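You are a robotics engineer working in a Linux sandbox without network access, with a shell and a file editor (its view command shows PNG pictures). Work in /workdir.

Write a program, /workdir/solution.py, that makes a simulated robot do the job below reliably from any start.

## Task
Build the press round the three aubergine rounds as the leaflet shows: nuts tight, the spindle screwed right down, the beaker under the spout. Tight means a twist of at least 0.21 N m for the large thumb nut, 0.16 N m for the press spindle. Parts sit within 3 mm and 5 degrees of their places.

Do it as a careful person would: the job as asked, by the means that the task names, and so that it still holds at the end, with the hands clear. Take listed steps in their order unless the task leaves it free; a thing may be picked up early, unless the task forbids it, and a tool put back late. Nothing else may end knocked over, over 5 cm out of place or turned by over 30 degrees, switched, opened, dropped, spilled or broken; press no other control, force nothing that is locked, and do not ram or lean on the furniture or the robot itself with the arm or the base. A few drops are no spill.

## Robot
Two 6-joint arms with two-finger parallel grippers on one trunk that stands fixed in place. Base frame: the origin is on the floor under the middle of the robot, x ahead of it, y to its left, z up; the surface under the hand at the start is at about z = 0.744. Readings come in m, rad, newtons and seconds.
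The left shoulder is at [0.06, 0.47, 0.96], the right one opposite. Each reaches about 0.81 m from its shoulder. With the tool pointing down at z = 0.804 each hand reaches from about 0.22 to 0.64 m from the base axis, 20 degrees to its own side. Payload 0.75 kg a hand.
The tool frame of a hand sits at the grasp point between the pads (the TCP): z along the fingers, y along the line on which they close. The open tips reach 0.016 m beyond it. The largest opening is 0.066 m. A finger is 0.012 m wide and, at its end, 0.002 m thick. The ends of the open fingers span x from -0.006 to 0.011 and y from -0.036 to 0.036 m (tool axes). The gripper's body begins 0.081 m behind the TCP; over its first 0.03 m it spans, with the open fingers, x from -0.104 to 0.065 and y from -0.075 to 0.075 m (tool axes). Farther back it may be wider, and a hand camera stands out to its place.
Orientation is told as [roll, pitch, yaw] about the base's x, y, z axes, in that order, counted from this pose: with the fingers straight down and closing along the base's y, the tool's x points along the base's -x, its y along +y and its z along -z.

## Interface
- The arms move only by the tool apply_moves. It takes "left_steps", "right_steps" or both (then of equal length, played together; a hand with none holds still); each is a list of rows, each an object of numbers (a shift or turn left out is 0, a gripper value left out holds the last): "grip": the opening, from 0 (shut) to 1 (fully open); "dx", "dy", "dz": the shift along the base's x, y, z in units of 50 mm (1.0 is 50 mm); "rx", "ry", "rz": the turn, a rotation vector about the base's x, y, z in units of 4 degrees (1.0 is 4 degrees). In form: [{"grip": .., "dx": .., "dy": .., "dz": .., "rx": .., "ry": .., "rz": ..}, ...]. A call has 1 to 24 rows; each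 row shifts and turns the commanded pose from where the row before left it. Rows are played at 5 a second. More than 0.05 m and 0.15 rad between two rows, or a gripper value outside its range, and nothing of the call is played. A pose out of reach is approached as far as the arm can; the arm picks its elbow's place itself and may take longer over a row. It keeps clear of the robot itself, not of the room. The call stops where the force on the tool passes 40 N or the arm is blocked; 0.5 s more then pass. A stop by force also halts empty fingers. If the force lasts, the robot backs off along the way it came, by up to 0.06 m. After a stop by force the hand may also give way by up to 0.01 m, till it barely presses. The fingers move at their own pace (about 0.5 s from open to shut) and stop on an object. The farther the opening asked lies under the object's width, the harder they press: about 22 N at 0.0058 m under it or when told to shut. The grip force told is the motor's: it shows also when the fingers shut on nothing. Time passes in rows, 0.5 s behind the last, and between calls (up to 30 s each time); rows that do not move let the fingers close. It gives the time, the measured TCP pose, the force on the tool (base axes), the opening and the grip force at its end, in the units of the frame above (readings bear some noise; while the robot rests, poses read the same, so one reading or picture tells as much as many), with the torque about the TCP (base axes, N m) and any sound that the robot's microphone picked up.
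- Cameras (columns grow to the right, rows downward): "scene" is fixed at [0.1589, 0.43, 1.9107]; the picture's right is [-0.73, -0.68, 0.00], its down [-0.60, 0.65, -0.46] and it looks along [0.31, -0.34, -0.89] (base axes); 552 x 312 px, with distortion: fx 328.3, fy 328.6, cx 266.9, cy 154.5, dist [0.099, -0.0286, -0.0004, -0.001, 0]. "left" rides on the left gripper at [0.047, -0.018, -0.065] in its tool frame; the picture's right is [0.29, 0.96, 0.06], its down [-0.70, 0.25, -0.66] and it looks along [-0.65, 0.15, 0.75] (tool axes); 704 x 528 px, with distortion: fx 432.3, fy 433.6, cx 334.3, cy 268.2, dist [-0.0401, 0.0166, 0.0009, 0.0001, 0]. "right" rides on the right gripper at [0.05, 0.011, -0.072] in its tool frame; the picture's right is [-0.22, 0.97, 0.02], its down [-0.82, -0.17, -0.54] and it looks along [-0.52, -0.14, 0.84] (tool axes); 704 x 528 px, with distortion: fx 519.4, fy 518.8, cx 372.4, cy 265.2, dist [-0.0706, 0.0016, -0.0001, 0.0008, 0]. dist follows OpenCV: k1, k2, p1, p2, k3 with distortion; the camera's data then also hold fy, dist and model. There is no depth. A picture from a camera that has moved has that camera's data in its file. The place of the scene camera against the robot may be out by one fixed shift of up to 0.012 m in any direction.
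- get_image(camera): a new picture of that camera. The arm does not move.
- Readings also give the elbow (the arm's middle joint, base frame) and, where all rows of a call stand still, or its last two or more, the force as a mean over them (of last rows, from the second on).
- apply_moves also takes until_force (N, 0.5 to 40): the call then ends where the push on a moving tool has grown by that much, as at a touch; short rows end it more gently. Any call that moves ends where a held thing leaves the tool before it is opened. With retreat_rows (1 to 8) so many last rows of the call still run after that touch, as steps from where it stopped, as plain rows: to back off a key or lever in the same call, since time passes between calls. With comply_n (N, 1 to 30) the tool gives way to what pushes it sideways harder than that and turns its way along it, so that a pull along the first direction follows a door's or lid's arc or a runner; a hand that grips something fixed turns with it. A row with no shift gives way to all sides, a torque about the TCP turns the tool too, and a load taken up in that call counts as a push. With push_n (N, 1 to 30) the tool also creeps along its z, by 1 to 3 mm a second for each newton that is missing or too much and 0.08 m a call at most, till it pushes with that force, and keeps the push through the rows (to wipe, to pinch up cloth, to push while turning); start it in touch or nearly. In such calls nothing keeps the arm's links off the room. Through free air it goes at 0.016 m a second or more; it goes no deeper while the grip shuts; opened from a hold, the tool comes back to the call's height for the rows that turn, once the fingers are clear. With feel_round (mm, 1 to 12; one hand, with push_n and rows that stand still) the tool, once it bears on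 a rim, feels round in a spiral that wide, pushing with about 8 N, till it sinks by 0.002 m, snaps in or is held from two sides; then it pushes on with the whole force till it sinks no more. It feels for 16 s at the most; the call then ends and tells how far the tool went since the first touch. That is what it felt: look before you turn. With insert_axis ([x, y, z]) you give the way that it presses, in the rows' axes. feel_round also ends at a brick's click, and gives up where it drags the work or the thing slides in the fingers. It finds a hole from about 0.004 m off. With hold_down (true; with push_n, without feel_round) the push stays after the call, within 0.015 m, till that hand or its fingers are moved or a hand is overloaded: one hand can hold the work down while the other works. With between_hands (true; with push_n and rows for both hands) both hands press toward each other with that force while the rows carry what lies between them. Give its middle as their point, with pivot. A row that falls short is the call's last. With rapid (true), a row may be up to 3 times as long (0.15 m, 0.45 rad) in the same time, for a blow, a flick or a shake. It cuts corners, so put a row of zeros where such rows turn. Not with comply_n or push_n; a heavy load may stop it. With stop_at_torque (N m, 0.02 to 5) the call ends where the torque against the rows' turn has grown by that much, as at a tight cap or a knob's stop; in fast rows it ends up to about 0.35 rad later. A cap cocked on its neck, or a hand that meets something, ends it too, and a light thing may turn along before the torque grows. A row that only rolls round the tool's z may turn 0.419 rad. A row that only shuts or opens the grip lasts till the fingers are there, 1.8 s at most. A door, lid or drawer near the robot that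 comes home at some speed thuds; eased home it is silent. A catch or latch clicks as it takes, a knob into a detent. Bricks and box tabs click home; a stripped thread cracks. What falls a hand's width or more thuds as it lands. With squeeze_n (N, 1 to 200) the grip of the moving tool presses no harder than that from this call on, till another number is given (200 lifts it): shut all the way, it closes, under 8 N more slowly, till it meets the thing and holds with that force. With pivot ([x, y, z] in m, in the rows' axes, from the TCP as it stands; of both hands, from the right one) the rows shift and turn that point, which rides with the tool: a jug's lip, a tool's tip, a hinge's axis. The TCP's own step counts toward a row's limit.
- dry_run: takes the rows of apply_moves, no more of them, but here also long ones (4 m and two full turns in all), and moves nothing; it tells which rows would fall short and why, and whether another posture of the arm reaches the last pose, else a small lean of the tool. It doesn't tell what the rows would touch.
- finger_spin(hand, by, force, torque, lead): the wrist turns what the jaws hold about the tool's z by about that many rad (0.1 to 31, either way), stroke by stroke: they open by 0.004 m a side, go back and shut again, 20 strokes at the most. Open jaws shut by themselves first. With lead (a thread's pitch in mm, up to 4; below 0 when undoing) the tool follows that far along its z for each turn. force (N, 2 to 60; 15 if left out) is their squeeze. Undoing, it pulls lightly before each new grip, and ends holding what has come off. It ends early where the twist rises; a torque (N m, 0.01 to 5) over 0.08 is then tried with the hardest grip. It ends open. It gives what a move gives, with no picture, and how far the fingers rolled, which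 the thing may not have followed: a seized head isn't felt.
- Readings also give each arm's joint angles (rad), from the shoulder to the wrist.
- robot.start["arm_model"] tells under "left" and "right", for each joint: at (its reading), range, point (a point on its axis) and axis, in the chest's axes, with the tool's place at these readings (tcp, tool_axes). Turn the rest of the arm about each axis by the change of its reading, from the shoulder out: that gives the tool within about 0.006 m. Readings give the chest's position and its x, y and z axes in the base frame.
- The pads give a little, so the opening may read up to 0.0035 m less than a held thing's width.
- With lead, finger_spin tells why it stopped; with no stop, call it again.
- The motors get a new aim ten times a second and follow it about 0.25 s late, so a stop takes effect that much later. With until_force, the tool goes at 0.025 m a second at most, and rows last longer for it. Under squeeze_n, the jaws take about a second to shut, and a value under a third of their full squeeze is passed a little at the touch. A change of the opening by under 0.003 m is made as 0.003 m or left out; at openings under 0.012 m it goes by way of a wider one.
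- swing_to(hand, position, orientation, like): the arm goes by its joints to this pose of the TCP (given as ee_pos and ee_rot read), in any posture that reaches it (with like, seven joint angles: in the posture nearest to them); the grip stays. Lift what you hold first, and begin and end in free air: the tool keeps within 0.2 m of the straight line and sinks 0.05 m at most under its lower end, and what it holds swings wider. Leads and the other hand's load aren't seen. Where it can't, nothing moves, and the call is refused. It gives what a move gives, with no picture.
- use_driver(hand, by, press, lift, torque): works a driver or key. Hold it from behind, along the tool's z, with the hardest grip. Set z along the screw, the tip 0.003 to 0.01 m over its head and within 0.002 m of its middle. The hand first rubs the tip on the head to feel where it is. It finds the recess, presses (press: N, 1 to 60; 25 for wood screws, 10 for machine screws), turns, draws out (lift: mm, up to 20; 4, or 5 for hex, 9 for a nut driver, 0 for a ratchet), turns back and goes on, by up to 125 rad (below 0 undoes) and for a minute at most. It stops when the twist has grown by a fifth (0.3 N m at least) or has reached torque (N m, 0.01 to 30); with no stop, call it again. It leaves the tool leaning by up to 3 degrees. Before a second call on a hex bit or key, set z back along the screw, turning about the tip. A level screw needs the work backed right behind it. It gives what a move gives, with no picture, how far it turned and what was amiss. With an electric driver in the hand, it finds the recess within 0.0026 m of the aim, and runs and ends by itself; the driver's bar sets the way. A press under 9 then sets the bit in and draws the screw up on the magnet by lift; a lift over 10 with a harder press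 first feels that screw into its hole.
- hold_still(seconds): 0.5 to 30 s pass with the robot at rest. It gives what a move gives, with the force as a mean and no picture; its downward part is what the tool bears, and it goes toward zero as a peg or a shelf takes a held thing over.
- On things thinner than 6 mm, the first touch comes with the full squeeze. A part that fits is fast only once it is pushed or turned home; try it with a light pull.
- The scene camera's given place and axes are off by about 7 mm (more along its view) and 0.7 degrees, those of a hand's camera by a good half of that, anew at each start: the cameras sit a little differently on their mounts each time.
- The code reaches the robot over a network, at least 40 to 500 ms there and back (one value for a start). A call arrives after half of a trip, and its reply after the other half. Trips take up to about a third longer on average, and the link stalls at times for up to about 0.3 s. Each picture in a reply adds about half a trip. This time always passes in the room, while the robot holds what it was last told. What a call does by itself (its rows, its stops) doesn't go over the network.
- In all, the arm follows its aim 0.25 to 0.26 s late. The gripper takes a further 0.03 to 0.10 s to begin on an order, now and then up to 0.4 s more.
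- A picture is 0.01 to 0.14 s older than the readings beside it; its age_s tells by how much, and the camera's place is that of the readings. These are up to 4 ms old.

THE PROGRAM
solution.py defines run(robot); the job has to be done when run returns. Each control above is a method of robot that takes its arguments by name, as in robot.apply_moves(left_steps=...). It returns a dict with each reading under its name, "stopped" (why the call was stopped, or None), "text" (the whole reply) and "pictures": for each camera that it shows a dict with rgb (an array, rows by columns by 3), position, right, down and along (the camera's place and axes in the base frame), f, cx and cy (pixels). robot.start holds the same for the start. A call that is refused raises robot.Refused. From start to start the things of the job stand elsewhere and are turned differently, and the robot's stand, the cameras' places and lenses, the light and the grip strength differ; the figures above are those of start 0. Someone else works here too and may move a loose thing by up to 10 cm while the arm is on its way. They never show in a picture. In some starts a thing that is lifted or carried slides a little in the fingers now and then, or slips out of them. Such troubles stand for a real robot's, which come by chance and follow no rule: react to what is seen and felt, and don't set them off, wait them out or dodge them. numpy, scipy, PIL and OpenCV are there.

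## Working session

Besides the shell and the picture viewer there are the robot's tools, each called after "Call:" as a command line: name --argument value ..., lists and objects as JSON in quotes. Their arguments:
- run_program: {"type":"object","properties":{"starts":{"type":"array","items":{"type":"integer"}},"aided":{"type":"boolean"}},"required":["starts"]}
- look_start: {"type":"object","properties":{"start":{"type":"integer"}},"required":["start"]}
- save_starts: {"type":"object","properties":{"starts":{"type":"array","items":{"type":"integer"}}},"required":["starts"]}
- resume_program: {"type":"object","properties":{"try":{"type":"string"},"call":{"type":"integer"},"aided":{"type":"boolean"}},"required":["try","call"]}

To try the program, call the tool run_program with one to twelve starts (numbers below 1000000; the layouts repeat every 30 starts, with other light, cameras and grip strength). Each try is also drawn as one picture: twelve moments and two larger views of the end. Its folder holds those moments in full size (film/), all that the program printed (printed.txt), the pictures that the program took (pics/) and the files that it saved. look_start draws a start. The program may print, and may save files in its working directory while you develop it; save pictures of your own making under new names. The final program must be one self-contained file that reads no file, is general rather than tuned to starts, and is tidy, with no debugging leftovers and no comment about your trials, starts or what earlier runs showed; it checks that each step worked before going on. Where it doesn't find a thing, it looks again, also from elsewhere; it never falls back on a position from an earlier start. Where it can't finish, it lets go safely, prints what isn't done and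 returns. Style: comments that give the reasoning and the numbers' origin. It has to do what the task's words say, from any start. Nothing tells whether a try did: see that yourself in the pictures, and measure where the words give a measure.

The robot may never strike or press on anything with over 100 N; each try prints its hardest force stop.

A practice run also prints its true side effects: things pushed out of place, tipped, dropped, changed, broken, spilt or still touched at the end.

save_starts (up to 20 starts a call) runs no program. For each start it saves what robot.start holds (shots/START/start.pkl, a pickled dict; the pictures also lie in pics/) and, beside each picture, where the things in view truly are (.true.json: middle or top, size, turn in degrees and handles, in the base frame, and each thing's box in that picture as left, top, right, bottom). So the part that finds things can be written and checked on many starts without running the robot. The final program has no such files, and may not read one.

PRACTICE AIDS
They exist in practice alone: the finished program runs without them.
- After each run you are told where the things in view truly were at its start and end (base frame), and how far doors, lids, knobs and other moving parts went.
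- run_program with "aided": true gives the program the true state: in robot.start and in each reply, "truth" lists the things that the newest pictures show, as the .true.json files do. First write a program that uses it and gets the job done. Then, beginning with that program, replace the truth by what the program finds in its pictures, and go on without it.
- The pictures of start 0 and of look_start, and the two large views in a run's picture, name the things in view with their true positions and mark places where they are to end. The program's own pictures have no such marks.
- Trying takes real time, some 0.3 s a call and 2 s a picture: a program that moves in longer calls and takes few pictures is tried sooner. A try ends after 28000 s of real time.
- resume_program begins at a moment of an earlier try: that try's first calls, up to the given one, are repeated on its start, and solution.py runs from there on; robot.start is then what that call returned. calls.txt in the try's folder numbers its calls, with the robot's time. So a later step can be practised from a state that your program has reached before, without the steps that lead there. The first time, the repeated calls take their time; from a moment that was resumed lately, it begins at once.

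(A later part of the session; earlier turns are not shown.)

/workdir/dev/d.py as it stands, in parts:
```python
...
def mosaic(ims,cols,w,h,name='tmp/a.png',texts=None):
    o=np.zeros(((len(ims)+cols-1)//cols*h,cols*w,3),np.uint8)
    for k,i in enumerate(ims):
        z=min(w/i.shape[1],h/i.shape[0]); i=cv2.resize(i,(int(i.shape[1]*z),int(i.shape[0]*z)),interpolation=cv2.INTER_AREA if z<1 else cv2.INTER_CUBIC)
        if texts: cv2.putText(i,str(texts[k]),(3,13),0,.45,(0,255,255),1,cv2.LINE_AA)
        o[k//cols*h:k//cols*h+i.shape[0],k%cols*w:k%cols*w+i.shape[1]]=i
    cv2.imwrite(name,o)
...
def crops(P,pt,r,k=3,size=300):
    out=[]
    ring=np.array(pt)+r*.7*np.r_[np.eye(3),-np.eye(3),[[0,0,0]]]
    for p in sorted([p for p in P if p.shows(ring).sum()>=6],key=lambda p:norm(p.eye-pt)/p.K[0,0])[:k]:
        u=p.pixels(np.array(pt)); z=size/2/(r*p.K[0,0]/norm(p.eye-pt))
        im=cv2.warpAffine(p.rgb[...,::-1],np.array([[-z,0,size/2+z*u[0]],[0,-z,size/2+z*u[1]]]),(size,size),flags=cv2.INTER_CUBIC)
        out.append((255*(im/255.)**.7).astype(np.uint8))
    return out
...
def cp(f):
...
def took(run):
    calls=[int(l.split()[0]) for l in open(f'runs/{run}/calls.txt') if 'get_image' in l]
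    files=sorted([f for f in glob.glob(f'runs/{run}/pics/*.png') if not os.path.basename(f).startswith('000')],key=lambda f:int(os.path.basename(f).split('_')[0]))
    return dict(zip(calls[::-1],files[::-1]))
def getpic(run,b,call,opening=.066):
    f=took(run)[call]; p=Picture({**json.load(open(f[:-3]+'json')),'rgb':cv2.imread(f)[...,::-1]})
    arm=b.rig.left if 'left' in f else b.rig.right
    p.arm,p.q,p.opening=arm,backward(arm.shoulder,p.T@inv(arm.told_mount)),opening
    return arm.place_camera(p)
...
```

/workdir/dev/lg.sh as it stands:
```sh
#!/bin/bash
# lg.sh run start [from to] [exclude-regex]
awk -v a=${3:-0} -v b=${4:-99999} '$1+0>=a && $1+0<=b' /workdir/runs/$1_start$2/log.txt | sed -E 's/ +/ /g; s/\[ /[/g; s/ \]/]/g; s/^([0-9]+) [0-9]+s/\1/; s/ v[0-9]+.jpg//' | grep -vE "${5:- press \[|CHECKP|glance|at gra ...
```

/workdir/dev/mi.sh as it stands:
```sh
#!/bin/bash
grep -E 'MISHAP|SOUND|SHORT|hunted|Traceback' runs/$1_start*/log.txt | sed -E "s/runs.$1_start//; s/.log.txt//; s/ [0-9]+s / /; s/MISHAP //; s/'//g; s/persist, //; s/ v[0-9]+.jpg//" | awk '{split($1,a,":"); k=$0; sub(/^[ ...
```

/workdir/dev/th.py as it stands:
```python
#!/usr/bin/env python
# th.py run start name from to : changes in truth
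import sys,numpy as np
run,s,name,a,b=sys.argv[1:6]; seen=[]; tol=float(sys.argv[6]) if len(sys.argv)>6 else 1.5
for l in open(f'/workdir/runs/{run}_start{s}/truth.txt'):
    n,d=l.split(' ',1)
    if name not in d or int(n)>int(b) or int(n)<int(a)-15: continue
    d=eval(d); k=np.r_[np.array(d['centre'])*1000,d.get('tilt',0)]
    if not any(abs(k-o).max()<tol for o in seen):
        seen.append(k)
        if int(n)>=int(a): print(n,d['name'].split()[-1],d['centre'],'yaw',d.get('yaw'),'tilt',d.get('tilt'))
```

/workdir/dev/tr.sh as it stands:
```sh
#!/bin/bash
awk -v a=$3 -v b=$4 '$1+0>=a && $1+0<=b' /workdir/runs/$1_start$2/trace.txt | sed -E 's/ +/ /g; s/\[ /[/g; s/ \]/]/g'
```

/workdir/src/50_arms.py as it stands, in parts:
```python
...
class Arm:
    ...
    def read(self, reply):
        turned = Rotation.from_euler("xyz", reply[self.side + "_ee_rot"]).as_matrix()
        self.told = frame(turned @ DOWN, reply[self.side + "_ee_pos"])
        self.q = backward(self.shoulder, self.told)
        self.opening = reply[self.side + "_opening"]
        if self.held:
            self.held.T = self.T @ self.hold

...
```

Call:
run_program --starts '[91,92,93,95,97,98,105,116]' --aided true

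```text
start 91: the program ran to its end; ended at 910 s after 386 calls; force stops 0; side effects: ap base was pushed out of place; picture: runs/041_start91/film.png
truly, at the start (base frame, m): aubergine round middle [0.458, -0.177, 0.755], turned 91.0 degrees; aubergine round middle [0.465, -0.266, 0.755], turned -87.0 degrees; aubergine round middle [0.47, -0.352, 0.755], turned -87.0 degrees; post sleeve middle [0.559, -0.358, 0.77], turned -174.0 degrees; post sleeve middle [0.625, -0.397, 0.77], turned -147.0 degrees; press hoop middle [0.744, -0.291, 0.753], turned 177.0 degrees; press stave middle [0.415, 0.164, 0.794], turned 105.0 degrees; press stave middle [0.413, 0.216, 0.794], turned 105.0 degrees; press stave middle [0.414, 0.28, 0.794], turned -86.0 degrees; press stave middle [0.433, 0.334, 0.794], turned -87.0 degrees; press stave middle [0.507, 0.164, 0.794], turned 93.0 degrees; press stave middle [0.504, 0.222, 0.794], turned 93.0 degrees; press stave middle [0.525, 0.264, 0.794], turned -81.0 degrees; press stave middle [0.498, 0.337, 0.794], turned 93.0 degrees; pressing plate middle [0.548, -0.237, 0.766], turned -42.0 degrees; press crossbar middle [0.573, 0.265, 0.754], turned 114.0 degrees
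truly, at the end (base frame, m): aubergine round middle [0.403, -0.308, 0.784], turned 146.0 degrees; aubergine round middle [0.342, -0.357, 0.821], turned -46.0 degrees; aubergine round middle [0.341, -0.358, 0.838], turned -1.0 degrees; post sleeve middle [0.354, -0.289, 0.829], turned -90.0 degrees; post sleeve middle [0.335, -0.451, 0.823], turned -177.0 degrees; press hoop middle [0.305, -0.443, 0.781], turned -46.0 degrees; press stave middle [0.432, 0.334, 0.794], turned -87.0 degrees; press stave middle [0.503, 0.222, 0.794], turned 93.0 degrees; press stave middle [0.525, 0.264, 0.794], turned -81.0 degrees; press stave middle [0.498, 0.337, 0.794], turned 93.0 degrees; pressing plate middle [0.548, -0.237, 0.766], turned -42.0 degrees; press crossbar middle [0.573, 0.265, 0.754], turned 114.0 degrees; drip beaker middle [0.549, -0.155, 0.765], turned -162.0 degrees; large thumb nut middle [0.65, 0.11, 0.754], turned 139.0 degrees; large thumb nut middle [0.645, 0.227, 0.754], turned -153.0 degrees; press spindle middle [0.776, 0.359, 0.748], turned 24.0 degrees
Stopped: the hoop is not where it was. Not done: fit hoop, fit stave, fit stave, fit stave, fit stave, fit stave, fit stave, fit stave, fit stave, fit pressing plate, fit crossbar, fit thumb nut, tighten thumb nut, fit thumb nut, tighten thumb nut, fit spindle, tighten spindle, slide the press back, fit beaker

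start 92: the program ran to its end; ended at 2975 s after 1285 calls; force stops 0; side effects: none; picture: runs/041_start92/film.png
truly, at the start (base frame, m): aubergine round middle [0.47, -0.13, 0.751], turned -98.0 degrees; aubergine round middle [0.494, -0.204, 0.751], turned -85.0 degrees; aubergine round middle [0.501, -0.293, 0.751], turned -85.0 degrees; post sleeve middle [0.661, -0.341, 0.767], turned -102.0 degrees; post sleeve middle [0.56, -0.355, 0.767], turned -15.0 degrees; press hoop middle [0.701, -0.196, 0.749], turned 88.0 degrees; press stave middle [0.457, 0.239, 0.792], turned -86.0 degrees; press stave middle [0.452, 0.299, 0.792], turned 95.0 degrees; press stave middle [0.473, 0.348, 0.792], turned 82.0 degrees; press stave middle [0.443, 0.419, 0.792], turned -85.0 degrees; press stave middle [0.525, 0.245, 0.792], turned 95.0 degrees; press stave middle [0.493, 0.311, 0.792], turned -100.0 degrees; press stave middle [0.515, 0.364, 0.792], turned 95.0 degrees; press stave middle [0.511, 0.424, 0.792], turned 95.0 degrees; pressing plate middle [0.584, -0.204, 0.762], turned -66.0 degrees; press crossbar middle [0.586, 0.335, 0.75], turned 108.0 degrees
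truly, at the end (base frame, m): aubergine round middle [0.562, 0.069, 0.825], turned -23.0 degrees; aubergine round middle [0.562, 0.069, 0.843], turned 8.0 degrees; post sleeve middle [0.567, -0.016, 0.831], turned -63.0 degrees; post sleeve middle [0.557, 0.153, 0.831], turned -73.0 degrees; press hoop middle [0.562, 0.068, 0.863], turned 93.0 degrees; press stave middle [0.527, 0.099, 0.85], turned -131.0 degrees; press stave middle [0.564, 0.022, 0.85], turned -177.0 degrees; press stave middle [0.531, 0.034, 0.85], turned 139.0 degrees; press stave middle [0.516, 0.066, 0.85], turned -87.0 degrees; press stave middle [0.558, 0.114, 0.85], turned -177.0 degrees; pressing plate middle [0.562, 0.069, 0.89], turned -123.0 degrees; press crossbar middle [0.561, 0.069, 0.94], turned 94.0 degrees; drip beaker middle [0.472, 0.063, 0.767], turned 116.0 degrees; large thumb nut middle [0.567, -0.016, 0.955], turned 145.0 degrees; large thumb nut middle [0.556, 0.154, 0.955], turned 108.0 degrees; press spindle middle [0.561, 0.069, 0.948], turned 65.0 degrees

start 93: the program ran to its end; ended at 3285 s after 1326 calls; force stops 0; side effects: none; picture: runs/041_start93/film.png
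truly, at the start (base frame, m): aubergine round middle [0.445, -0.079, 0.75], turned -20.0 degrees; aubergine round middle [0.475, -0.165, 0.75], turned -86.0 degrees; aubergine round middle [0.481, -0.249, 0.75], turned -86.0 degrees; post sleeve middle [0.522, -0.29, 0.765], turned 12.0 degrees; post sleeve middle [0.574, -0.366, 0.742], turned -1.0 degrees; press hoop middle [0.698, -0.244, 0.748], turned 83.0 degrees; press stave middle [0.445, 0.252, 0.788], turned 94.0 degrees; press stave middle [0.441, 0.308, 0.788], turned 94.0 degrees; press stave middle [0.417, 0.342, 0.788], turned 99.0 degrees; press stave middle [0.433, 0.42, 0.788], turned -86.0 degrees; press stave middle [0.484, 0.257, 0.788], turned 88.0 degrees; press stave middle [0.504, 0.313, 0.788], turned 96.0 degrees; press stave middle [0.5, 0.369, 0.788], turned 94.0 degrees; press stave middle [0.497, 0.425, 0.788], turned 94.0 degrees; pressing plate middle [0.58, -0.158, 0.76], turned 32.0 degrees; press crossbar middle [0.587, 0.352, 0.749], turned 68.0 degrees
truly, at the end (base frame, m): aubergine round middle [0.541, 0.092, 0.819], turned 15.0 degrees; aubergine round middle [0.541, 0.092, 0.836], turned -36.0 degrees; aubergine round middle [0.541, 0.092, 0.853], turned -21.0 degrees; post sleeve middle [0.548, 0.012, 0.825], turned 7.0 degrees; post sleeve middle [0.536, 0.171, 0.825], turned 101.0 degrees; press hoop middle [0.542, 0.091, 0.855], turned 94.0 degrees; press stave middle [0.498, 0.089, 0.843], turned 94.0 degrees; press stave middle [0.508, 0.119, 0.843], turned -131.0 degrees; press stave middle [0.57, 0.124, 0.843], turned 140.0 degrees; press stave middle [0.513, 0.059, 0.843], turned 140.0 degrees; press stave middle [0.538, 0.135, 0.843], turned 4.0 degrees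; press stave middle [0.544, 0.049, 0.843], turned 4.0 degrees; press stave middle [0.574, 0.063, 0.843], turned -130.0 degrees; pressing plate middle [0.541, 0.091, 0.88], turned 68.0 degrees; press crossbar middle [0.541, 0.091, 0.927], turned -86.0 degrees; drip beaker middle [0.456, 0.086, 0.765], turned 46.0 degrees

start 95: the program ran to its end; ended at 2791 s after 1265 calls; force stops 0; side effects: ap base was pushed out of place; picture: runs/041_start95/film.png
truly, at the start (base frame, m): aubergine round middle [0.429, -0.105, 0.756], turned -107.0 degrees; aubergine round middle [0.467, -0.186, 0.756], turned -83.0 degrees; aubergine round middle [0.477, -0.273, 0.756], turned -83.0 degrees; post sleeve middle [0.559, -0.234, 0.772], turned 165.0 degrees; post sleeve middle [0.586, -0.364, 0.76], turned 59.0 degrees; press hoop middle [0.718, -0.228, 0.754], turned -142.0 degrees; press stave middle [0.415, 0.243, 0.796], turned 100.0 degrees; press stave middle [0.384, 0.305, 0.796], turned 110.0 degrees; press stave middle [0.401, 0.359, 0.796], turned 97.0 degrees; press stave middle [0.394, 0.417, 0.796], turned -83.0 degrees; press stave middle [0.48, 0.251, 0.796], turned 97.0 degrees; press stave middle [0.473, 0.309, 0.796], turned 97.0 degrees; press stave middle [0.467, 0.367, 0.796], turned 97.0 degrees; press stave middle [0.46, 0.425, 0.796], turned 97.0 degrees; pressing plate middle [0.553, -0.171, 0.767], turned 17.0 degrees; press crossbar middle [0.564, 0.354, 0.755], turned 82.0 degrees
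truly, at the end (base frame, m): press hoop middle [0.429, 0.089, 0.865], turned -66.0 degrees; press stave middle [0.388, 0.07, 0.852], turned -66.0 degrees; press stave middle [0.445, 0.131, 0.852], turned -21.0 degrees; press stave middle [0.388, 0.105, 0.852], turned 70.0 degrees; press stave middle [0.411, 0.13, 0.852], turned -155.0 degrees; press stave middle [0.47, 0.108, 0.852], turned 114.0 degrees; press stave middle [0.448, 0.048, 0.852], turned 24.0 degrees; press stave middle [0.472, 0.073, 0.852], turned -111.0 degrees; press stave middle [0.414, 0.047, 0.852], turned 161.0 degrees; pressing plate middle [0.429, 0.088, 0.891], turned -40.0 degrees; press crossbar middle [0.429, 0.088, 0.94], turned 114.0 degrees; drip beaker middle [0.516, -0.055, 0.766], turned -68.0 degrees; large thumb nut middle [0.395, 0.165, 0.963], turned -119.0 degrees; large thumb nut middle [0.271, 0.1, 0.743], turned 75.0 degrees; press spindle middle [0.63, 0.521, 0.756], turned 90.0 degrees
Stopped: the thumb nut does not go in. Not done: fit thumb nut, tighten thumb nut, fit thumb nut, tighten thumb nut, fit spindle, tighten spindle, slide the press back, fit beaker

start 97: the program ran to its end; ended at 2993 s after 1298 calls; force stops 0; side effects: none; picture: runs/041_start97/film.png
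truly, at the start (base frame, m): aubergine round middle [0.418, -0.181, 0.754], turned -114.0 degrees; aubergine round middle [0.434, -0.278, 0.754], turned -92.0 degrees; aubergine round middle [0.432, -0.362, 0.754], turned -92.0 degrees; post sleeve middle [0.63, -0.489, 0.746], turned -169.0 degrees; post sleeve middle [0.485, -0.476, 0.758], turned -58.0 degrees; press hoop middle [0.632, -0.286, 0.752], turned 74.0 degrees; press stave middle [0.445, 0.136, 0.793], turned -92.0 degrees; press stave middle [0.446, 0.192, 0.793], turned 88.0 degrees; press stave middle [0.424, 0.245, 0.793], turned 90.0 degrees; press stave middle [0.45, 0.304, 0.793], turned -92.0 degrees; press stave middle [0.508, 0.135, 0.793], turned -91.0 degrees; press stave middle [0.51, 0.19, 0.793], turned 88.0 degrees; press stave middle [0.511, 0.246, 0.793], turned 88.0 degrees; press stave middle [0.513, 0.302, 0.793], turned 88.0 degrees; pressing plate middle [0.515, -0.297, 0.765], turned -6.0 degrees; press crossbar middle [0.581, 0.216, 0.753], turned 111.0 degrees
truly, at the end (base frame, m): post sleeve middle [0.527, 0.045, 0.829], turned -173.0 degrees; press hoop middle [0.524, -0.036, 0.859], turned 88.0 degrees; press stave middle [0.555, -0.006, 0.847], turned 133.0 degrees; press stave middle [0.492, -0.064, 0.847], turned 133.0 degrees; press stave middle [0.523, -0.078, 0.847], turned 178.0 degrees; press stave middle [0.495, -0.004, 0.847], turned 43.0 degrees; press stave middle [0.481, -0.034, 0.847], turned -92.0 degrees; press stave middle [0.525, 0.008, 0.847], turned 177.0 degrees; pressing plate middle [0.524, -0.034, 0.883], turned -7.0 degrees; press crossbar middle [0.523, -0.034, 0.93], turned 88.0 degrees; drip beaker middle [0.439, -0.033, 0.769],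 turned -98.0 degrees; large thumb nut middle [0.526, 0.044, 0.945], turned 160.0 degrees; large thumb nut middle [0.522, -0.114, 0.945], turned 100.0 degrees; press spindle middle [0.523, -0.034, 0.938], turned -16.0 degrees

start 98: the program ran to its end; ended at 3105 s after 1356 calls; force stops 0; side effects: none; picture: runs/041_start98/film.png
truly, at the start (base frame, m): aubergine round middle [0.47, -0.178, 0.752], turned -100.0 degrees; aubergine round middle [0.478, -0.256, 0.752], turned -90.0 degrees; aubergine round middle [0.477, -0.341, 0.752], turned -90.0 degrees; post sleeve middle [0.551, -0.34, 0.767], turned -174.0 degrees; post sleeve middle [0.603, -0.455, 0.743], turned 176.0 degrees; press hoop middle [0.718, -0.37, 0.75], turned 94.0 degrees; press stave middle [0.477, 0.168, 0.791], turned 90.0 degrees; press stave middle [0.477, 0.225, 0.791], turned 87.0 degrees; press stave middle [0.478, 0.282, 0.791], turned 90.0 degrees; press stave middle [0.478, 0.339, 0.791], turned -90.0 degrees; press stave middle [0.542, 0.167, 0.791], turned 90.0 degrees; press stave middle [0.542, 0.224, 0.791], turned 90.0 degrees; press stave middle [0.542, 0.281, 0.791], turned 90.0 degrees; press stave middle [0.542, 0.339, 0.791], turned 90.0 degrees; pressing plate middle [0.586, -0.234, 0.762], turned 153.0 degrees; press crossbar middle [0.627, 0.271, 0.751], turned -77.0 degrees
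truly, at the end (base frame, m): aubergine round middle [0.563, -0.005, 0.822], turned -32.0 degrees; post sleeve middle [0.563, -0.086, 0.828], turned -157.0 degrees; post sleeve middle [0.565, 0.076, 0.828], turned -64.0 degrees; press hoop middle [0.563, -0.006, 0.858], turned 89.0 degrees; press stave middle [0.532, -0.036, 0.846], turned 135.0 degrees; press stave middle [0.533, 0.026, 0.846], turned 45.0 degrees; press stave middle [0.519, -0.005, 0.846], turned -90.0 degrees; press stave middle [0.607, -0.006, 0.846], turned 90.0 degrees; press stave middle [0.563, -0.049, 0.846], turned -1.0 degrees; press stave middle [0.563, 0.038, 0.846], turned -1.0 degrees; pressing plate middle [0.563, -0.004, 0.884], turned 107.0 degrees; press crossbar middle [0.562, -0.004, 0.931], turned -91.0 degrees; drip beaker middle [0.477, -0.004, 0.767], turned 108.0 degrees; large thumb nut middle [0.564, 0.075, 0.946], turned 71.0 degrees; large thumb nut middle [0.562, -0.086, 0.946], turned 43.0 degrees; press spindle middle [0.562, -0.004, 0.94], turned 88.0 degrees

start 105: the program ran to its end; ended at 2754 s after 1281 calls; force stops 0; side effects: none; picture: runs/041_start105/film.png
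truly, at the start (base frame, m): aubergine round middle [0.435, -0.077, 0.754], turned -118.0 degrees; aubergine round middle [0.442, -0.191, 0.754], turned -92.0 degrees; aubergine round middle [0.439, -0.277, 0.754], turned -92.0 degrees; post sleeve middle [0.597, -0.36, 0.769], turned -30.0 degrees; post sleeve middle [0.492, -0.32, 0.769], turned 151.0 degrees; press hoop middle [0.646, -0.195, 0.752], turned -119.0 degrees; press stave middle [0.454, 0.234, 0.793], turned 88.0 degrees; press stave middle [0.456, 0.291, 0.793], turned 90.0 degrees; press stave middle [0.458, 0.348, 0.793], turned 88.0 degrees; press stave middle [0.46, 0.405, 0.793], turned -92.0 degrees; press stave middle [0.519, 0.231, 0.793], turned -94.0 degrees; press stave middle [0.521, 0.289, 0.793], turned 91.0 degrees; press stave middle [0.502, 0.345, 0.793], turned 82.0 degrees; press stave middle [0.495, 0.402, 0.793], turned 82.0 degrees; pressing plate middle [0.525, -0.185, 0.765], turned -67.0 degrees; press crossbar middle [0.6, 0.323, 0.753], turned -116.0 degrees
truly, at the end (base frame, m): aubergine round middle [0.536, 0.063, 0.859], turned 118.0 degrees; aubergine round middle [0.535, 0.063, 0.842], turned -36.0 degrees; aubergine round middle [0.534, 0.062, 0.825], turned 8.0 degrees; post sleeve middle [0.529, -0.019, 0.831], turned -23.0 degrees; post sleeve middle [0.541, 0.144, 0.831], turned 92.0 degrees; press hoop middle [0.534, 0.062, 0.861], turned -94.0 degrees; press stave middle [0.491, 0.066, 0.849], turned 86.0 degrees; press stave middle [0.501, 0.034, 0.849], turned 132.0 degrees; press stave middle [0.506, 0.096, 0.849], turned 40.0 degrees; press stave middle [0.531, 0.018, 0.849], turned -4.0 degrees; press stave middle [0.564, 0.029, 0.849], turned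 -139.0 degrees; press stave middle [0.568, 0.091, 0.849], turned 131.0 degrees; press stave middle [0.538, 0.106, 0.849], turned 176.0 degrees; pressing plate middle [0.534, 0.063, 0.887], turned -146.0 degrees; press crossbar middle [0.535, 0.063, 0.935], turned 86.0 degrees; drip beaker middle [0.45, 0.07, 0.769], turned 0.0 degrees

start 116: the program ran to its end; ended at 3467 s after 1387 calls; force stops 0; side effects: none; picture: runs/041_start116/film.png
truly, at the start (base frame, m): aubergine round middle [0.447, -0.127, 0.765], turned 124.0 degrees; aubergine round middle [0.459, -0.206, 0.765], turned -93.0 degrees; aubergine round middle [0.455, -0.289, 0.765], turned -93.0 degrees; post sleeve middle [0.582, -0.346, 0.78], turned -63.0 degrees; post sleeve middle [0.49, -0.364, 0.78], turned -56.0 degrees; press hoop middle [0.697, -0.326, 0.763], turned 170.0 degrees; press stave middle [0.481, 0.207, 0.803], turned 87.0 degrees; press stave middle [0.484, 0.262, 0.803], turned 87.0 degrees; press stave middle [0.488, 0.318, 0.803], turned 87.0 degrees; press stave middle [0.491, 0.374, 0.803], turned -93.0 degrees; press stave middle [0.544, 0.203, 0.803], turned 87.0 degrees; press stave middle [0.547, 0.259, 0.803], turned 87.0 degrees; press stave middle [0.551, 0.315, 0.803], turned 87.0 degrees; press stave middle [0.554, 0.37, 0.803], turned 87.0 degrees; pressing plate middle [0.542, -0.189, 0.775], turned 175.0 degrees; press crossbar middle [0.62, 0.467, 0.76], turned 14.0 degrees
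truly, at the end (base frame, m): aubergine round middle [0.555, 0.037, 0.867], turned 164.0 degrees; aubergine round middle [0.556, 0.035, 0.833], turned -23.0 degrees; aubergine round middle [0.556, 0.037, 0.85], turned -7.0 degrees; post sleeve middle [0.563, 0.115, 0.839], turned 57.0 degrees; press hoop middle [0.557, 0.037, 0.869], turned 85.0 degrees; press stave middle [0.513, 0.04, 0.857], turned 86.0 degrees; press stave middle [0.524, 0.008, 0.857], turned 132.0 degrees; press stave middle [0.589, 0.064, 0.857], turned -49.0 degrees; press stave middle [0.553, -0.007, 0.857], turned -6.0 degrees; press stave middle [0.599, 0.033, 0.857], turned 86.0 degrees; press stave middle [0.528, 0.068, 0.857], turned -138.0 degrees; press stave middle [0.56, 0.079, 0.857], turned 174.0 degrees; pressing plate middle [0.556, 0.036, 0.894], turned 88.0 degrees; press crossbar middle [0.556, 0.035, 0.94], turned -94.0 degrees; drip beaker middle [0.473, 0.044, 0.78], turned 161.0 degrees; large thumb nut middle [0.562, 0.115, 0.955], turned -27.0 degrees
```

```bash
cd /workdir; dev/mi.sh 041; dev/lg.sh 041 91 215 330 'CHECKP' | cut -c1-190 | tail -50
```

```text
105 the thumb nut does not go in [fit, insert, peck]  @ 788
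116 the spindle is not where it was [fit, fetch, pick, follow, play, send]  @ 1141
116 hunted 0.777 0.444 0 @ 1156
91 the hoop is not seen in the fingers [fit, insert, measure]  @ 325
91 the hoop is not where it was [fit, fetch, locate]  @ 335 351 369 385
91 hunted 0.302 -0.268 0 @ 347
91 hunted 0.376 -0.169 0 @ 364
91 hunted 0.337 -0.261 0 @ 381
93 the crossbar is not where it was [fit, fetch, pick]  @ 723
93 hunted 0.581 0.354 0 @ 736
93 the spindle is not where it was [fit, fetch, locate]  @ 1083
93 hunted 0.710 0.435 0 @ 1097
95 the aubergine round is not where it was [fit, fetch, pick]  @ 251
95 hunted 0.460 -0.186 0 @ 263
95 the sleeve is not where it was [fit, insert, move, follow, play, send]  @ 309
95 hunted 0.590 -0.310 0 @ 323
95 the thumb nut does not sit in its place [fit]  @ 948
95 the thumb nut is not where it was [fit, fetch, pick, follow, play, send]  @ 961
95 hunted 0.394 0.164 1 @ 974
95 hunted 0.300 0.180 1 @ 984
95 hunted 0.500 0.180 1 @ 995
95 hunted 0.300 -0.020 1 @ 1007
95 hunted 0.500 -0.020 1 @ 1019
95 hunted 0.300 0.380 1 @ 1032
95 hunted 0.500 0.380 0 @ 1043
95 the thumb nut is not seen in the fingers [fit, insert, measure]  @ 1062
95 the thumb nut is not seen in the fingers [fit, insert, peck, measure]  @ 1153
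95 the thumb nut does not go in [fit, insert, peck]  @ 1251
97 the hoop is not where it was [fit, fetch, pick]  @ 317
97 hunted 0.633 -0.283 0 @ 330
97 the crossbar is not where it was [fit, insert, move, follow, play, send]  @ 796
97 hunted 0.581 0.189 0 @ 810
222 glance 0.727 135.906 
224 plan sleeve right 2.053 25.030 [0.71 0. -0.71] [0.18 -0.68 -0.71] False 
225 glance 0.613 129.649 
226 at grasp [0.02 -0.47 -0.39 -4.54 4.69 -3.02] 
227 gripped 23.900 25.030 [1.61 -0.33 -0.39 -2.85 -1.62 0.3] 
228 turn 1.365 
235 press [-0.13 0.1 -0. -0.01 -0.01 -0.94] [0.64 0.64 0.15] [-0.06 0.24 0.44 -1.36 0.87 1.13] [0.13 -0.3 0.36 0.51 2.11 -0.39] [0
235 followed sleeve [0.52 0.48 0.45] [0.25 -0.1 0.69 -1.99 12.47 -0.03]
235 turn 1.430 
240 press [0.03 0.12 -0. -0.01 -0.01 0.73] [0.64 0.6 0.15] [0.07 -0.15 0.2 0.19 1.92 -0.64] [-0.09 0.1 0.08 -0.17 1.22 0.63] [0. 0
240 followed sleeve [0.56] [-0.16 -0.31 -0.04 -3.63 -0.3 -0.]
240 turn 1.436 
245 press [-0. -0.29 -0. 0.01 -0.01 -0.32] [0.61 0.65 0.15] [-0.03 0.1 0.01 -0.32 1.03 0.16] [0.03 0.04 0.22 -1.56 1. -0.14] [0. 0
245 followed sleeve [0.53 0.5 0.47] [-0.14 -0.29 -0.07 -0.52 -6.07 0.04]
252 press [0.2 -0.05 -0. -0. -0.01 -0.3] [0.56 0.48 0.18] [-0.01 -0.14 -0.07 -0.49 1.16 -0.15] [0.02 -0.09 0.16 0.1 0.1 0.19] [-0.
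252 followed sleeve [0.58] [0.49 0.03 0.05 0.03 0.52 -0.05]
253 peck [0. 0.] [-0.29 -0.2 -5.73] [0.9 2.2 3.4] 
254 placed [-0.07 0.03 0.74 0.01 2.13 5.7] 
262 press [-0.21 0.02 0. -0. -0. -0.17] [0.63 0.67] [-0.18 -0.29 -0.29 -0.02 0.09 -0.68] [0.29 0.28 -0.28 2. 0.62 0.47] 
262 followed sleeve [0.56] [-0.8 -0.09 -0.69 -3.07 6.94 0.01]
262 checked 0.935 0.435 [-0.78 0.2 -0.69] 
262 NEXT fit sleeve 
269 followed sleeve [0.72] [-0.15 0.11 -0.1 0.01 -2.27 1.28]
269 glance 0.723 131.720 
274 plan sleeve right 1.901 25.030 [0.79 0. -0.61] [0.2 0.77 -0.61] False 
275 glance 0.548 119.086 
277 at grasp [0.07 -0.44 -0.5 -2.87 0.55 1.23] 
278 gripped 24.100 25.030 [0.07 -0.35 -0.41 -2.62 1.69 0.8] 
279 turn 1.030 
286 press [0.04 0.41 -0. -0. -0.01 0.34] [0.52 0.65 0.69] [0.23 -0.21 0.22 -0.49 -0.79 0.18] [-0.06 -0.19 0.15 -0.55 0.89 -0.] [-0
286 followed sleeve [0.55 0.52 0.49] [-0.25 -0.25 1.05 19.81 0.74 0.15]
294 press [0.29 -0.3 0. 0.01 -0. -0.03] [0.69 0.38 0.65] [-0.07 -0.17 0.14 -1.84 -0.46 -0.15] [0.02 -0.02 -0.04 -0.02 0.02 -0.01] 
294 followed sleeve [0.58] [0.3 0.12 -0.6 -8.2 -3.48 -0.05]
295 peck [0. 0.] [0.41 -0.07 -5.32] [3.3 1.8 4.4] 
296 placed [0.47 -0.43 -2.16 -2.99 3.63 -0.22] 
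305 press [-0.13 0.39 0. 0.01 0. -0.63] [0.62 0.69] [0.13 0.07 -0.37 -1.11 -1.08 -1.14] [-0.06 -0.26 -0.08 -1.52 0.14 1.34] 
305 followed sleeve [0.61] [0.4 -0.54 -0.1 -9.18 -5.52 -0.]
305 checked 0.427 0.614 [0.18 -0.65 -0.1] 
305 NEXT fit hoop 
311 followed hoop [0.64] [-0.94 -0.43 -1.19 -0.47 -8.39 1.57]
311 glance 0.639 549.409 
314 plan hoop right 13.155 28.881 [0. -0.61 -0.79] [0.61 -0.03 -0.79] False 
315 glance 0.627 363.774 
316 at grasp [-0.06 0.17 0.13 -1.13 -0.29 2.65] 
317 gripped 28.600 28.881 [-0.01 0.28 0.17 0.58 0.95 5.95] 
318 turn 1.285 
325 press [-0.14 0.2 -0. -0. -0. 0.5] [0.45 0.5 0.14] [0.18 0.07 -0.03 0.01 -0.28 0.77] [-0.02 -0.2 0.16 -0.74 0.72 0.22] [-0.09 0
325 followed hoop [0.15 0.12 0.12] [-0.31 -0.44 0.3 24.9 -4.53 10.87]
325 MISHAP the hoop is not seen in the fingers ['persist', 'fit', 'insert', 'measure'] 
328 STOP stopped in row 8 (right hand): the held thing left the tool; the commanded pose is now the measured one 
```

View /workdir/runs/041_start91/film.png

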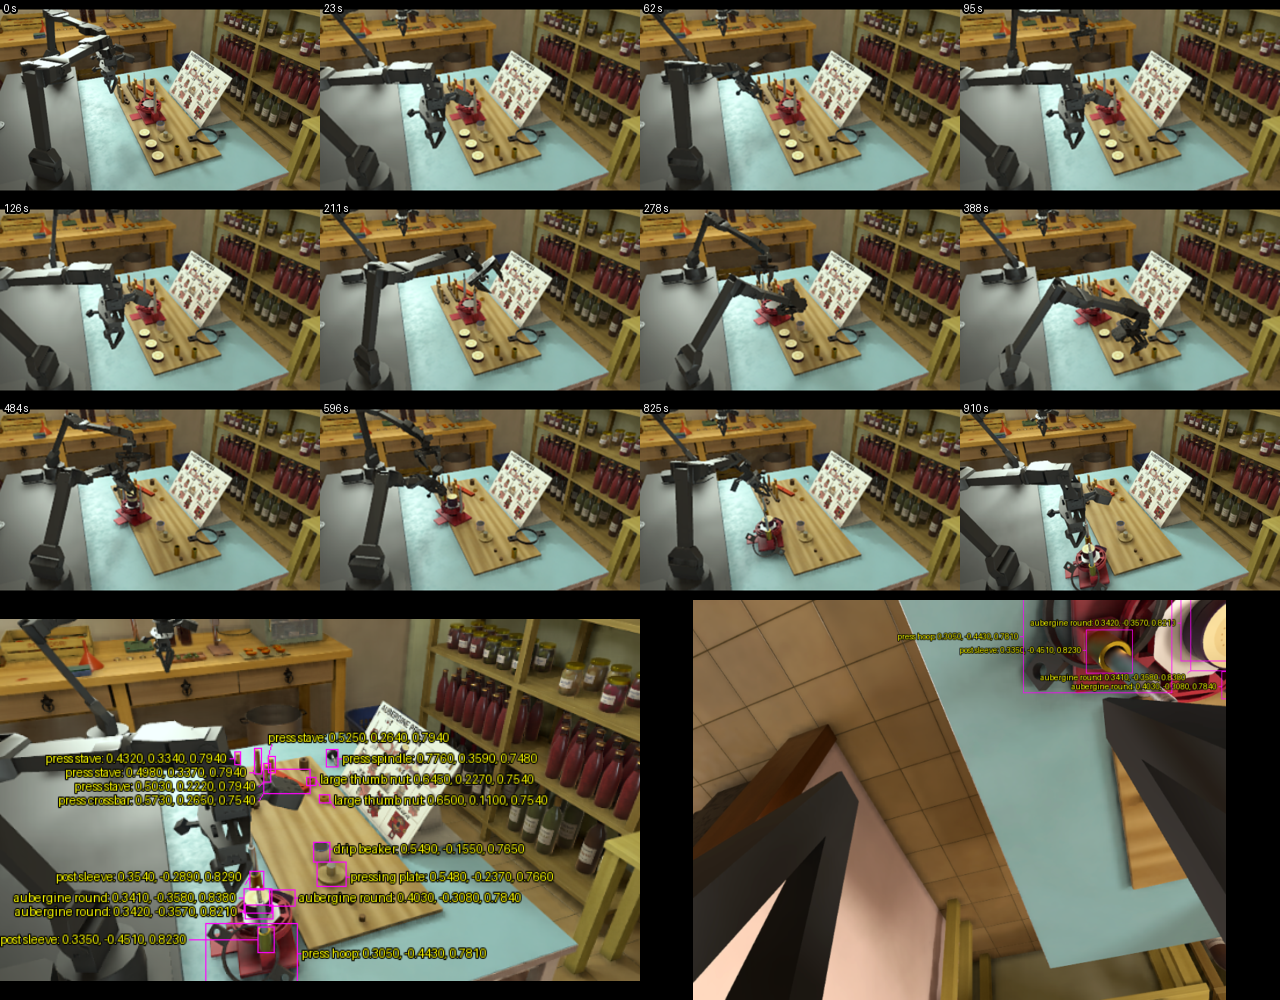

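```bash
cd /workdir; python dev/th.py 041 91 hoop 310 340; dev/tr.sh 041 91 314 330 | cut -c1-190; dev/lg.sh 041 95 915 1070 'CHECKP|press \[|glance|thumb nut \[[0-9. ]+\] $' | cut -c1-150; python dev/th.py 041 95 nut 930 1070 3
```

```text
318 hoop [0.74, -0.292, 0.757] yaw 177.0 tilt 9
319 hoop [0.644, -0.129, 1.086] yaw -141.0 tilt 37
320 hoop [0.453, -0.006, 0.942] yaw -69.0 tilt 41
327 hoop [0.422, -0.139, 0.942] yaw -67.0 tilt 19
328 hoop [0.345, -0.253, 0.78] yaw -38.0 tilt 46
314 724 r 25 F 1 [0.04 0.35 0.66 -1.34 1.46 1.37] dq [0.53 -0.43 -2.39 4.67 3.69 -6.42] way [-1 1 -1 -1 -1 1] q [0.35 0.86 1.28 -0.54 0.44 0.88] F [-16.6, -6.2, 4.8] [-0.15, 0.28, -0.18] 39.
316 726 r 5 T 1 [-0.06 0.17 0.13 -1.13 -0.29 2.65] dq [0.13 -0.5 0.72 -0.04 -0.91 -2.59] way [-1 1 -1 -1 -1 1] q [0.35 0.91 1.27 -0.6 0.4 0.94] F [-14.6, -4.7, 6.0] [-0.16, 0.22, -0.21] 39.1
318 728 r 5 F 1 [-2.66 -1.91 -8.99 -5.98 17.06 -6.74] dq [-0.38 14.16 -1.49 1.45 7.3 2.8] way [0 -1 1 1 1 -1] q [0.35 0.87 1.28 -0.54 0.44 0.87] F [18.7, 6.9, -11.8] [0.19, -0.11, 0.17] 28.6
320 739 r 43 F 1 [0.35 -0.75 -1.09 -5.2 -4.08 3.56] dq [0.25 1.15 -1. -6.12 1.58 -3.32] way [1 -1 1 1 -1 -1] q [0.57 0.71 0.82 0.68 1.45 -1.38] F [23.2, 14.6, 0.4] [-0.36, 0.09, 0.2] 28.6
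321 743 l 15 F 1 [-1.07 0.64 2.42 -0.2 -3.1 -2.76] dq [-0.48 -4.75 -1.5 1.2 4.24 0.95] way [-1 1 -1 -1 -1 1] q [-0.63 0.14 1.36 -0.36 1.26 0.79] F [-12.1, 10.3, -6.4] [0.25, 0.19, -0.05] 65.
323 746 l 13 F 1 [0.28 -0.14 -2.1 0.88 4.7 -6.48] dq [0.02 9.48 -9.38 -0.89 7.93 0.6] way [1 1 -1 -1 1 1] q [-0.32 0.66 0.86 -0.86 1.61 2.24] F [-23.4, 6.1, -6.3] [0.07, -0.17, 0.26] 65.9
326 752 l 23 F 1 [-1.61 -0.47 0.03 1.25 -0.36 3.06] dq [-0.34 -6.05 4.43 1.05 0.84 -3.31] way [1 -1 1 1 1 -1] q [0.36 -0.45 1.94 0.01 1.64 0.34] F [7.1, 2.0, 3.6] [-0.04, -0.18, -0.02] 65.9
330 768 r 25 F 1 [3.57 1.43 7.06 -14.91 -6.44 11.66] dq [21.97 4. -26.57 -11.98 11.36 9.22] way [-1 -1 -1 -1 1 1] q [-0.36 -0.44 1.91 0.04 1.63 -0.36] F [1.7, 0.2, -9.1] [-0.06, -0.36, 0.01]
915 followed thumb nut [0.6] [1.43 -0.24 -0.43 -10.06 -6.47 -203.39]
918 plan thumb nut left 0.430 29.626 [0.26 0. -0.97] [0.23 -0.13 -0.97] False 
920 at grasp [0.16 -0.02 1.29 -4.17 1.46 2.63] 
921 gripped 29.200 29.626 [0.28 -0.05 0.34 -2.52 -3.91 2.16] 
922 turn 0.049 
928 followed thumb nut [0.46 0.49 0.46] [-0.35 -0.08 0.49 5.56 -6.7 229.09]
928 turn 0.092 
934 followed thumb nut [0.46 0.42 0.39] [0.51 -1.64 -1.34 -32.93 -10.41 -2.13]
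937 peck [0. 0.] [0.49 -1.33 -1.34] [0.5 -1.8 10.9] 
938 peck [0. 0.] [3.14 0.6 -1.04] [4.3 -4.1 16.] 
939 peck [0. 0.] [-0.4 -1.41 -1.25] [2.8 -1.5 11.6] 
940 peck [0. 0.] [0.49 1.13 -3.25] [1.8 -3.6 4.8] 
941 placed [0.3 1.11 0.19 0.93 2.97 1.8] 
948 followed thumb nut [0.63] [-1.14 2.94 1.09 3.9 -2.72 -76.77]
948 checked 3.136 0.271 [0.17 3.15 7.77] 
948 MISHAP the thumb nut does not sit in its place ['persist', 'fit'] 
955 followed thumb nut [0.54 0.51 0.48] [0.56 -0.33 1.01 8.28 10.95 3.5]
957 plan thumb nut left 0.005 29.626 [0. 0. -1.] [-0.01 0.01 -1.] False 
959 at grasp [1.11 -0.62 0.15 2.04 2.49 3.1] 
960 gripped 29.200 29.626 [0.22 -0.55 -2.33 2.32 5.1 -1.58] 
961 STOP stopped in row 5 (left hand): the held thing left the tool; the commanded pose is now the measured one 
961 MISHAP the thumb nut is not where it was ['persist', 'fit', 'fetch', 'pick', 'follow', 'play', 'send'] 
974 hunted 0.394 0.164 1
984 hunted 0.300 0.180 1
995 hunted 0.500 0.180 1
1007 hunted 0.300 -0.020 1
1019 hunted 0.500 -0.020 1
1032 hunted 0.300 0.380 1
1043 hunted 0.500 0.380 0
1048 followed thumb nut [0.13 0.09 0.31] [-0.09 2.19 -14.22 67.18 123.46 -94.52]
1051 plan thumb nut left 1.247 29.626 [-0.26 0. -0.97] [0.32 0.07 -0.95] False 
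1053 at grasp [0.52 -0.87 1.14 -3.65 6.08 3.7] 
1054 gripped 28.100 29.626 [1.34 -0.99 0.84 -4.95 -0.51 2.1] 
1055 turn 0.053 
1062 followed thumb nut [0.13 0.14 0.15] [-5.12 0.39 -9.68 133.99 141.88 53.11]
1062 MISHAP the thumb nut is not seen in the fingers ['persist', 'fit', 'insert', 'measure'] 
```

```bash
cd /workdir; cat > dev/cr.py <<'E'
#!/usr/bin/env python
# cr.py run start:call ... -> crops round the last-drawn part (blue/green dots nearest the fingers)
exec(open('dev/d.py').read())
run,start=sys.argv[1:3]; r=f'{run}_start{start}'; pt=np.array(eval(sys.argv[3])); rad=float(sys.argv[4]); lo,hi=map(int,sys.argv[5:7])
b=cp(r+'/survey'); ims=[];tx=[]
for c in sorted(took(r)):
    if lo<=c<=hi:
        o=crops([getpic(r,b,c)],pt,rad)
        if o: ims+=o; tx.append(c)
mosaic(ims[:20],5,300,300,texts=tx)
E
python dev/cr.py 041 95 "(.395,.165,.963)" .03 922 975; dev/tr.sh 041 95 934 943 | cut -c1-190;  dev/lg.sh 041 95 1063 1265 'CHECKP|press \[|glance|thumb nut \[[0-9. ]+\] $' | cut -c1-120 | head -60
```

```text
935 2030 l 2 F 1 [-0.11 0.22 -1.53 1.83 -2.03 3.21] dq [-1.43 -0.17 5.4 3.97 -5.61 -5.3] way [-1 1 -1 1 1 -1] q [-0.76 0.19 1.55 0.03 1.16 0.09] F [-9.5, 9.4, -5.4] [-0.24, -0.27, -0.04] 28.
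936 2031 l 2 F 1 [-0.05 -0.76 0.7 -2.35 -3.32 3.51] dq [-2.1 -1.36 0.14 1.9 -2.95 -6.02] way [1 1 1 -1 -1 1] q [-0.76 0.19 1.56 0.03 1.15 0.09] F [-0.4, -1.9, 6.1] [0.34, 0.26, -0.02] 28.9
937 2033 l 8 T 1 [0.51 -1.29 3.66 -1.71 1.06 -5.66] dq [0.05 1.58 -14.54 -3.41 12.75 6.24] way [1 1 1 -1 -1 1] q [-0.75 0.2 1.57 0.02 1.14 0.1] F [0.5, -1.8, 10.9] [0.27, 0.36, 0.04] 28.4
938 2036 l 8 T 1 [3.11 0.2 3.96 -2.89 -9.23 2.59] dq [3.21 -0.86 -10.96 4.2 3.03 -0.24] way [1 1 1 1 -1 1] q [-0.75 0.19 1.58 0.03 1.13 0.1] F [4.3, -4.1, 16.0] [0.27, 0.49, 0.01] 28.4
939 2038 l 8 T 1 [0.41 -1.53 3.75 -6.1 -2.92 -5.2] dq [-0.32 -1.8 -9.21 -3.92 4.89 5.71] way [-1 1 1 -1 -1 1] q [-0.75 0.19 1.58 0.02 1.13 0.1] F [2.8, -1.5, 11.6] [0.33, 0.33, 0.08] 28.1
940 2040 l 8 T 1 [1.19 0.55 1.75 -7.35 -1.54 0.67] dq [4.97 -3.15 -0.58 -5.87 -2.22 5.71] way [1 1 1 1 -1 1] q [-0.75 0.19 1.59 0.02 1.12 0.1] F [1.8, -3.6, 4.8] [0.21, 0.35, 0.01] 28.1
941 2041 l 2 T 1 [0.3 1.11 0.69 0.93 2.97 1.8] dq [2.9 -0.54 -2.03 -1.63 5.42 1.36] way [-1 1 1 1 -1 -1] q [-0.75 0.2 1.6 0.03 1.11 0.1] F [-0.9, 1.8, 6.3] [0.31, 0.4, 0.01] 28.1
943 2044 l 5 F 1 [-0.12 0.39 0.94 -3.31 0.65 0.68] dq [1.8 -2.7 0.87 -3.3 0.12 1.64] way [0 -1 -1 0 1 -1] q [-0.75 0.18 1.54 0.03 1.18 0.1] F [1.7, -1.8, -7.4] [-0.31, -0.24, -0.03] 35.1
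1071 followed thumb nut [0.22 0.18 0.16] [-1.92 0.77 -5.18 -10.84 -40.75 -93.59]
1079 followed thumb nut [0.19 0.22 0.2] [-2.14 -0.01 -5.16 -56.19 -41.98 -58.09]
1090 followed thumb nut [0.06 0.59] [-12.4 2.42 0.45 -4.31 -5.86 -128.99]
1093 plan thumb nut left 0.455 29.626 [0.26 0. -0.97] [-0.24 0.1 -0.97] False 
1095 at grasp [-0.66 -0.79 0.47 -1.47 2.3 -3.02] 
1096 gripped 28.900 29.626 [-0.01 -2.16 0.18 -7.21 -1.89 -1.86] 
1097 turn 0.052 
1104 followed thumb nut [0.4 0.33 0.3] [-1.81 1.17 0.61 14.98 10.25 -92.69]
1108 peck [0. 0.] [1.32 -1.29 1.06] [11. -11.2 22.8] 
1109 peck [0. 0.] [0.23 -0.15 1.35] [14.9 -12.9 7.3] 
1110 peck [-0.2 0.2] [-0.56 0.17 1.] [7.8 -5.6 20.4] 
1111 peck [0.2 0.2] [0.74 0.42 0.61] [9.9 -8.3 22.7] 
1118 followed thumb nut [0.38 0.34 0.31] [0.06 0.19 1.12 6.05 8.77 -29.09]
1120 peck [-0.2 -0.4] [-0.25 0.14 1.56] [13.4 -11.1 20.6] 
1121 peck [-0.2 -0.6] [-0.65 0.54 1.41] [6.9 -5. 21.2] 
1122 peck [0. -0.8] [0.97 -1.35 1.44] [8.8 -7.9 21.3] 
1123 peck [-0.2 -0.6] [0.62 -1.17 1.3] [8.3 -6.4 21.1] 
1128 followed thumb nut [0.39 0.35 0.32] [-0.08 0.12 -0.52 13.59 -4.98 -31.11]
1131 peck [-0.4 -0.6] [0.58 -0.14 0.28] [9.6 -6.7 21.] 
1132 peck [-0.6 -0.8] [0.12 -0.67 0.14] [4.5 -3.3 17.7] 
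1133 peck [-0.8 -0.6] [-0.61 -1.33 -0.01] [11.6 -10.1 20.8] 
1134 peck [0.2 1.] [0.07 0.54 -0.13] [6.8 -8. 20.2] 
1140 followed thumb nut [0.4 0.38 0.34] [0.99 -0.17 1.02 -8.68 -48.41 23.64]
1143 peck [-1. -0.4] [-0.65 0.29 0.79] [11.6 -9.1 20.9] 
1144 peck [-1. -0.6] [-0.4 0.61 0.55] [10.1 -7.5 23.] 
1145 peck [-1. -0.6] [-0.19 0.26 0.33] [8.1 -4.3 21.6] 
1146 peck [-1.2 -0.6] [-1.65 -2.06 0.63] [15.5 -14.4 6.9] 
1153 followed thumb nut [0.24 0.25 0.2] [-0.5 -0.21 0.4 14.14 5.32 -30.93]
1153 MISHAP the thumb nut is not seen in the fingers ['persist', 'fit', 'insert', 'peck', 'measure'] 
1162 followed thumb nut [0.61] [0.19 -0.33 1.23 -12.72 -39.99 2.45]
1174 followed thumb nut [0.7] [-0.74 0.27 0.31 -3.43 1.98 -5.06]
1176 plan thumb nut left 0.424 29.626 [-0.26 0. -0.97] [-0.25 0.06 -0.97] False 
1179 at grasp [-1.01 -0.05 -0.73 -0.38 -0.18 -1.14] 
1180 gripped 29.200 29.626 [0.37 -1.18 -0.55 1.38 -5.56 1.16] 
1181 turn 0.051 
1188 followed thumb nut [0.42 0.39 0.37] [-1.12 -0.04 1.59 -3.39 -20.78 -105.85]
1188 turn 0.095 
1194 followed thumb nut [0.48 0.45 0.42] [0.07 1.18 -1.05 1.67 24.17 -119.33]
1194 turn 0.067 
1200 followed thumb nut [0.41 0.38 0.35] [-0.09 -0.39 0.19 1.62 1.34 -12.29]
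1202 peck [0. 0.] [0.89 1.14 0.44] [7.6 -8.4 20.5] 
1203 peck [0. 0.] [0.16 0.98 0.27] [11.5 -8.7 22.] 
1204 peck [0. -0.2] [0.14 0.58 0.1] [10.2 -7. 21.3] 
1205 peck [0. -0.2] [-1.2 -1.27 -0.32] [10.9 -10.4 20.] 
1215 followed thumb nut [0.37 0.34 0.33] [0.16 -0.2 2.08 8.14 -0.89 116.08]
1217 peck [0. -0.2] [0.73 -0.57 1.69] [7.8 -8.6 20.6] 
1218 peck [-0.2 -0.2] [-1.28 -2.36 1.74] [15. -14.7 7.3] 
1219 peck [-0.2 -0.2] [0.3 -0.31 1.52] [4.3 -5.7 14.6] 
1220 peck [-0.4 -0.2] [0.06 -0.07 1.45] [9.7 -10. 21.] 
1227 followed thumb nut [0.45 0.46 0.41] [-0.28 0.31 0.25 31.98 2.29 -8.48]
1229 peck [-0.6 0.] [-0.76 0.34 1.87] [8.4 -8.4 16.] 
1230 peck [-0.4 -0.6] [-2.03 -0.75 1.34] [7.6 -7.9 17.7] 
1231 peck [-0.4 -0.6] [-0.15 0.27 1.25] [7.5 -6.9 17.2] 
1232 peck [-0.4 -0.6] [-1.18 -0.46 1.29] [0.8 0.9 12.8] 
1238 followed thumb nut [0.48 0.45 0.42] [-0.03 -0.07 0.57 -4.88 18.39 -7.2]
1239 peck [-0.2 -0.8] [-0.16 -0.84 1.62] [9. -7.9 17.5] 
1240 peck [1.2 0.] [0.3 1.27 1.43] [10.3 -9.8 19.4] 
1241 peck [1.2 0.] [0.35 1.03 1.38] [7.5 -7.4 19.7] 
1242 peck [1.2 0.] [1.87 -0.51 1.2] [9.6 -9.2 20.1] 
1247 followed thumb nut [0.42 0.41 0.39] [-0.17 -0.27 0.57 -0.22 27.81 -1.93]
```

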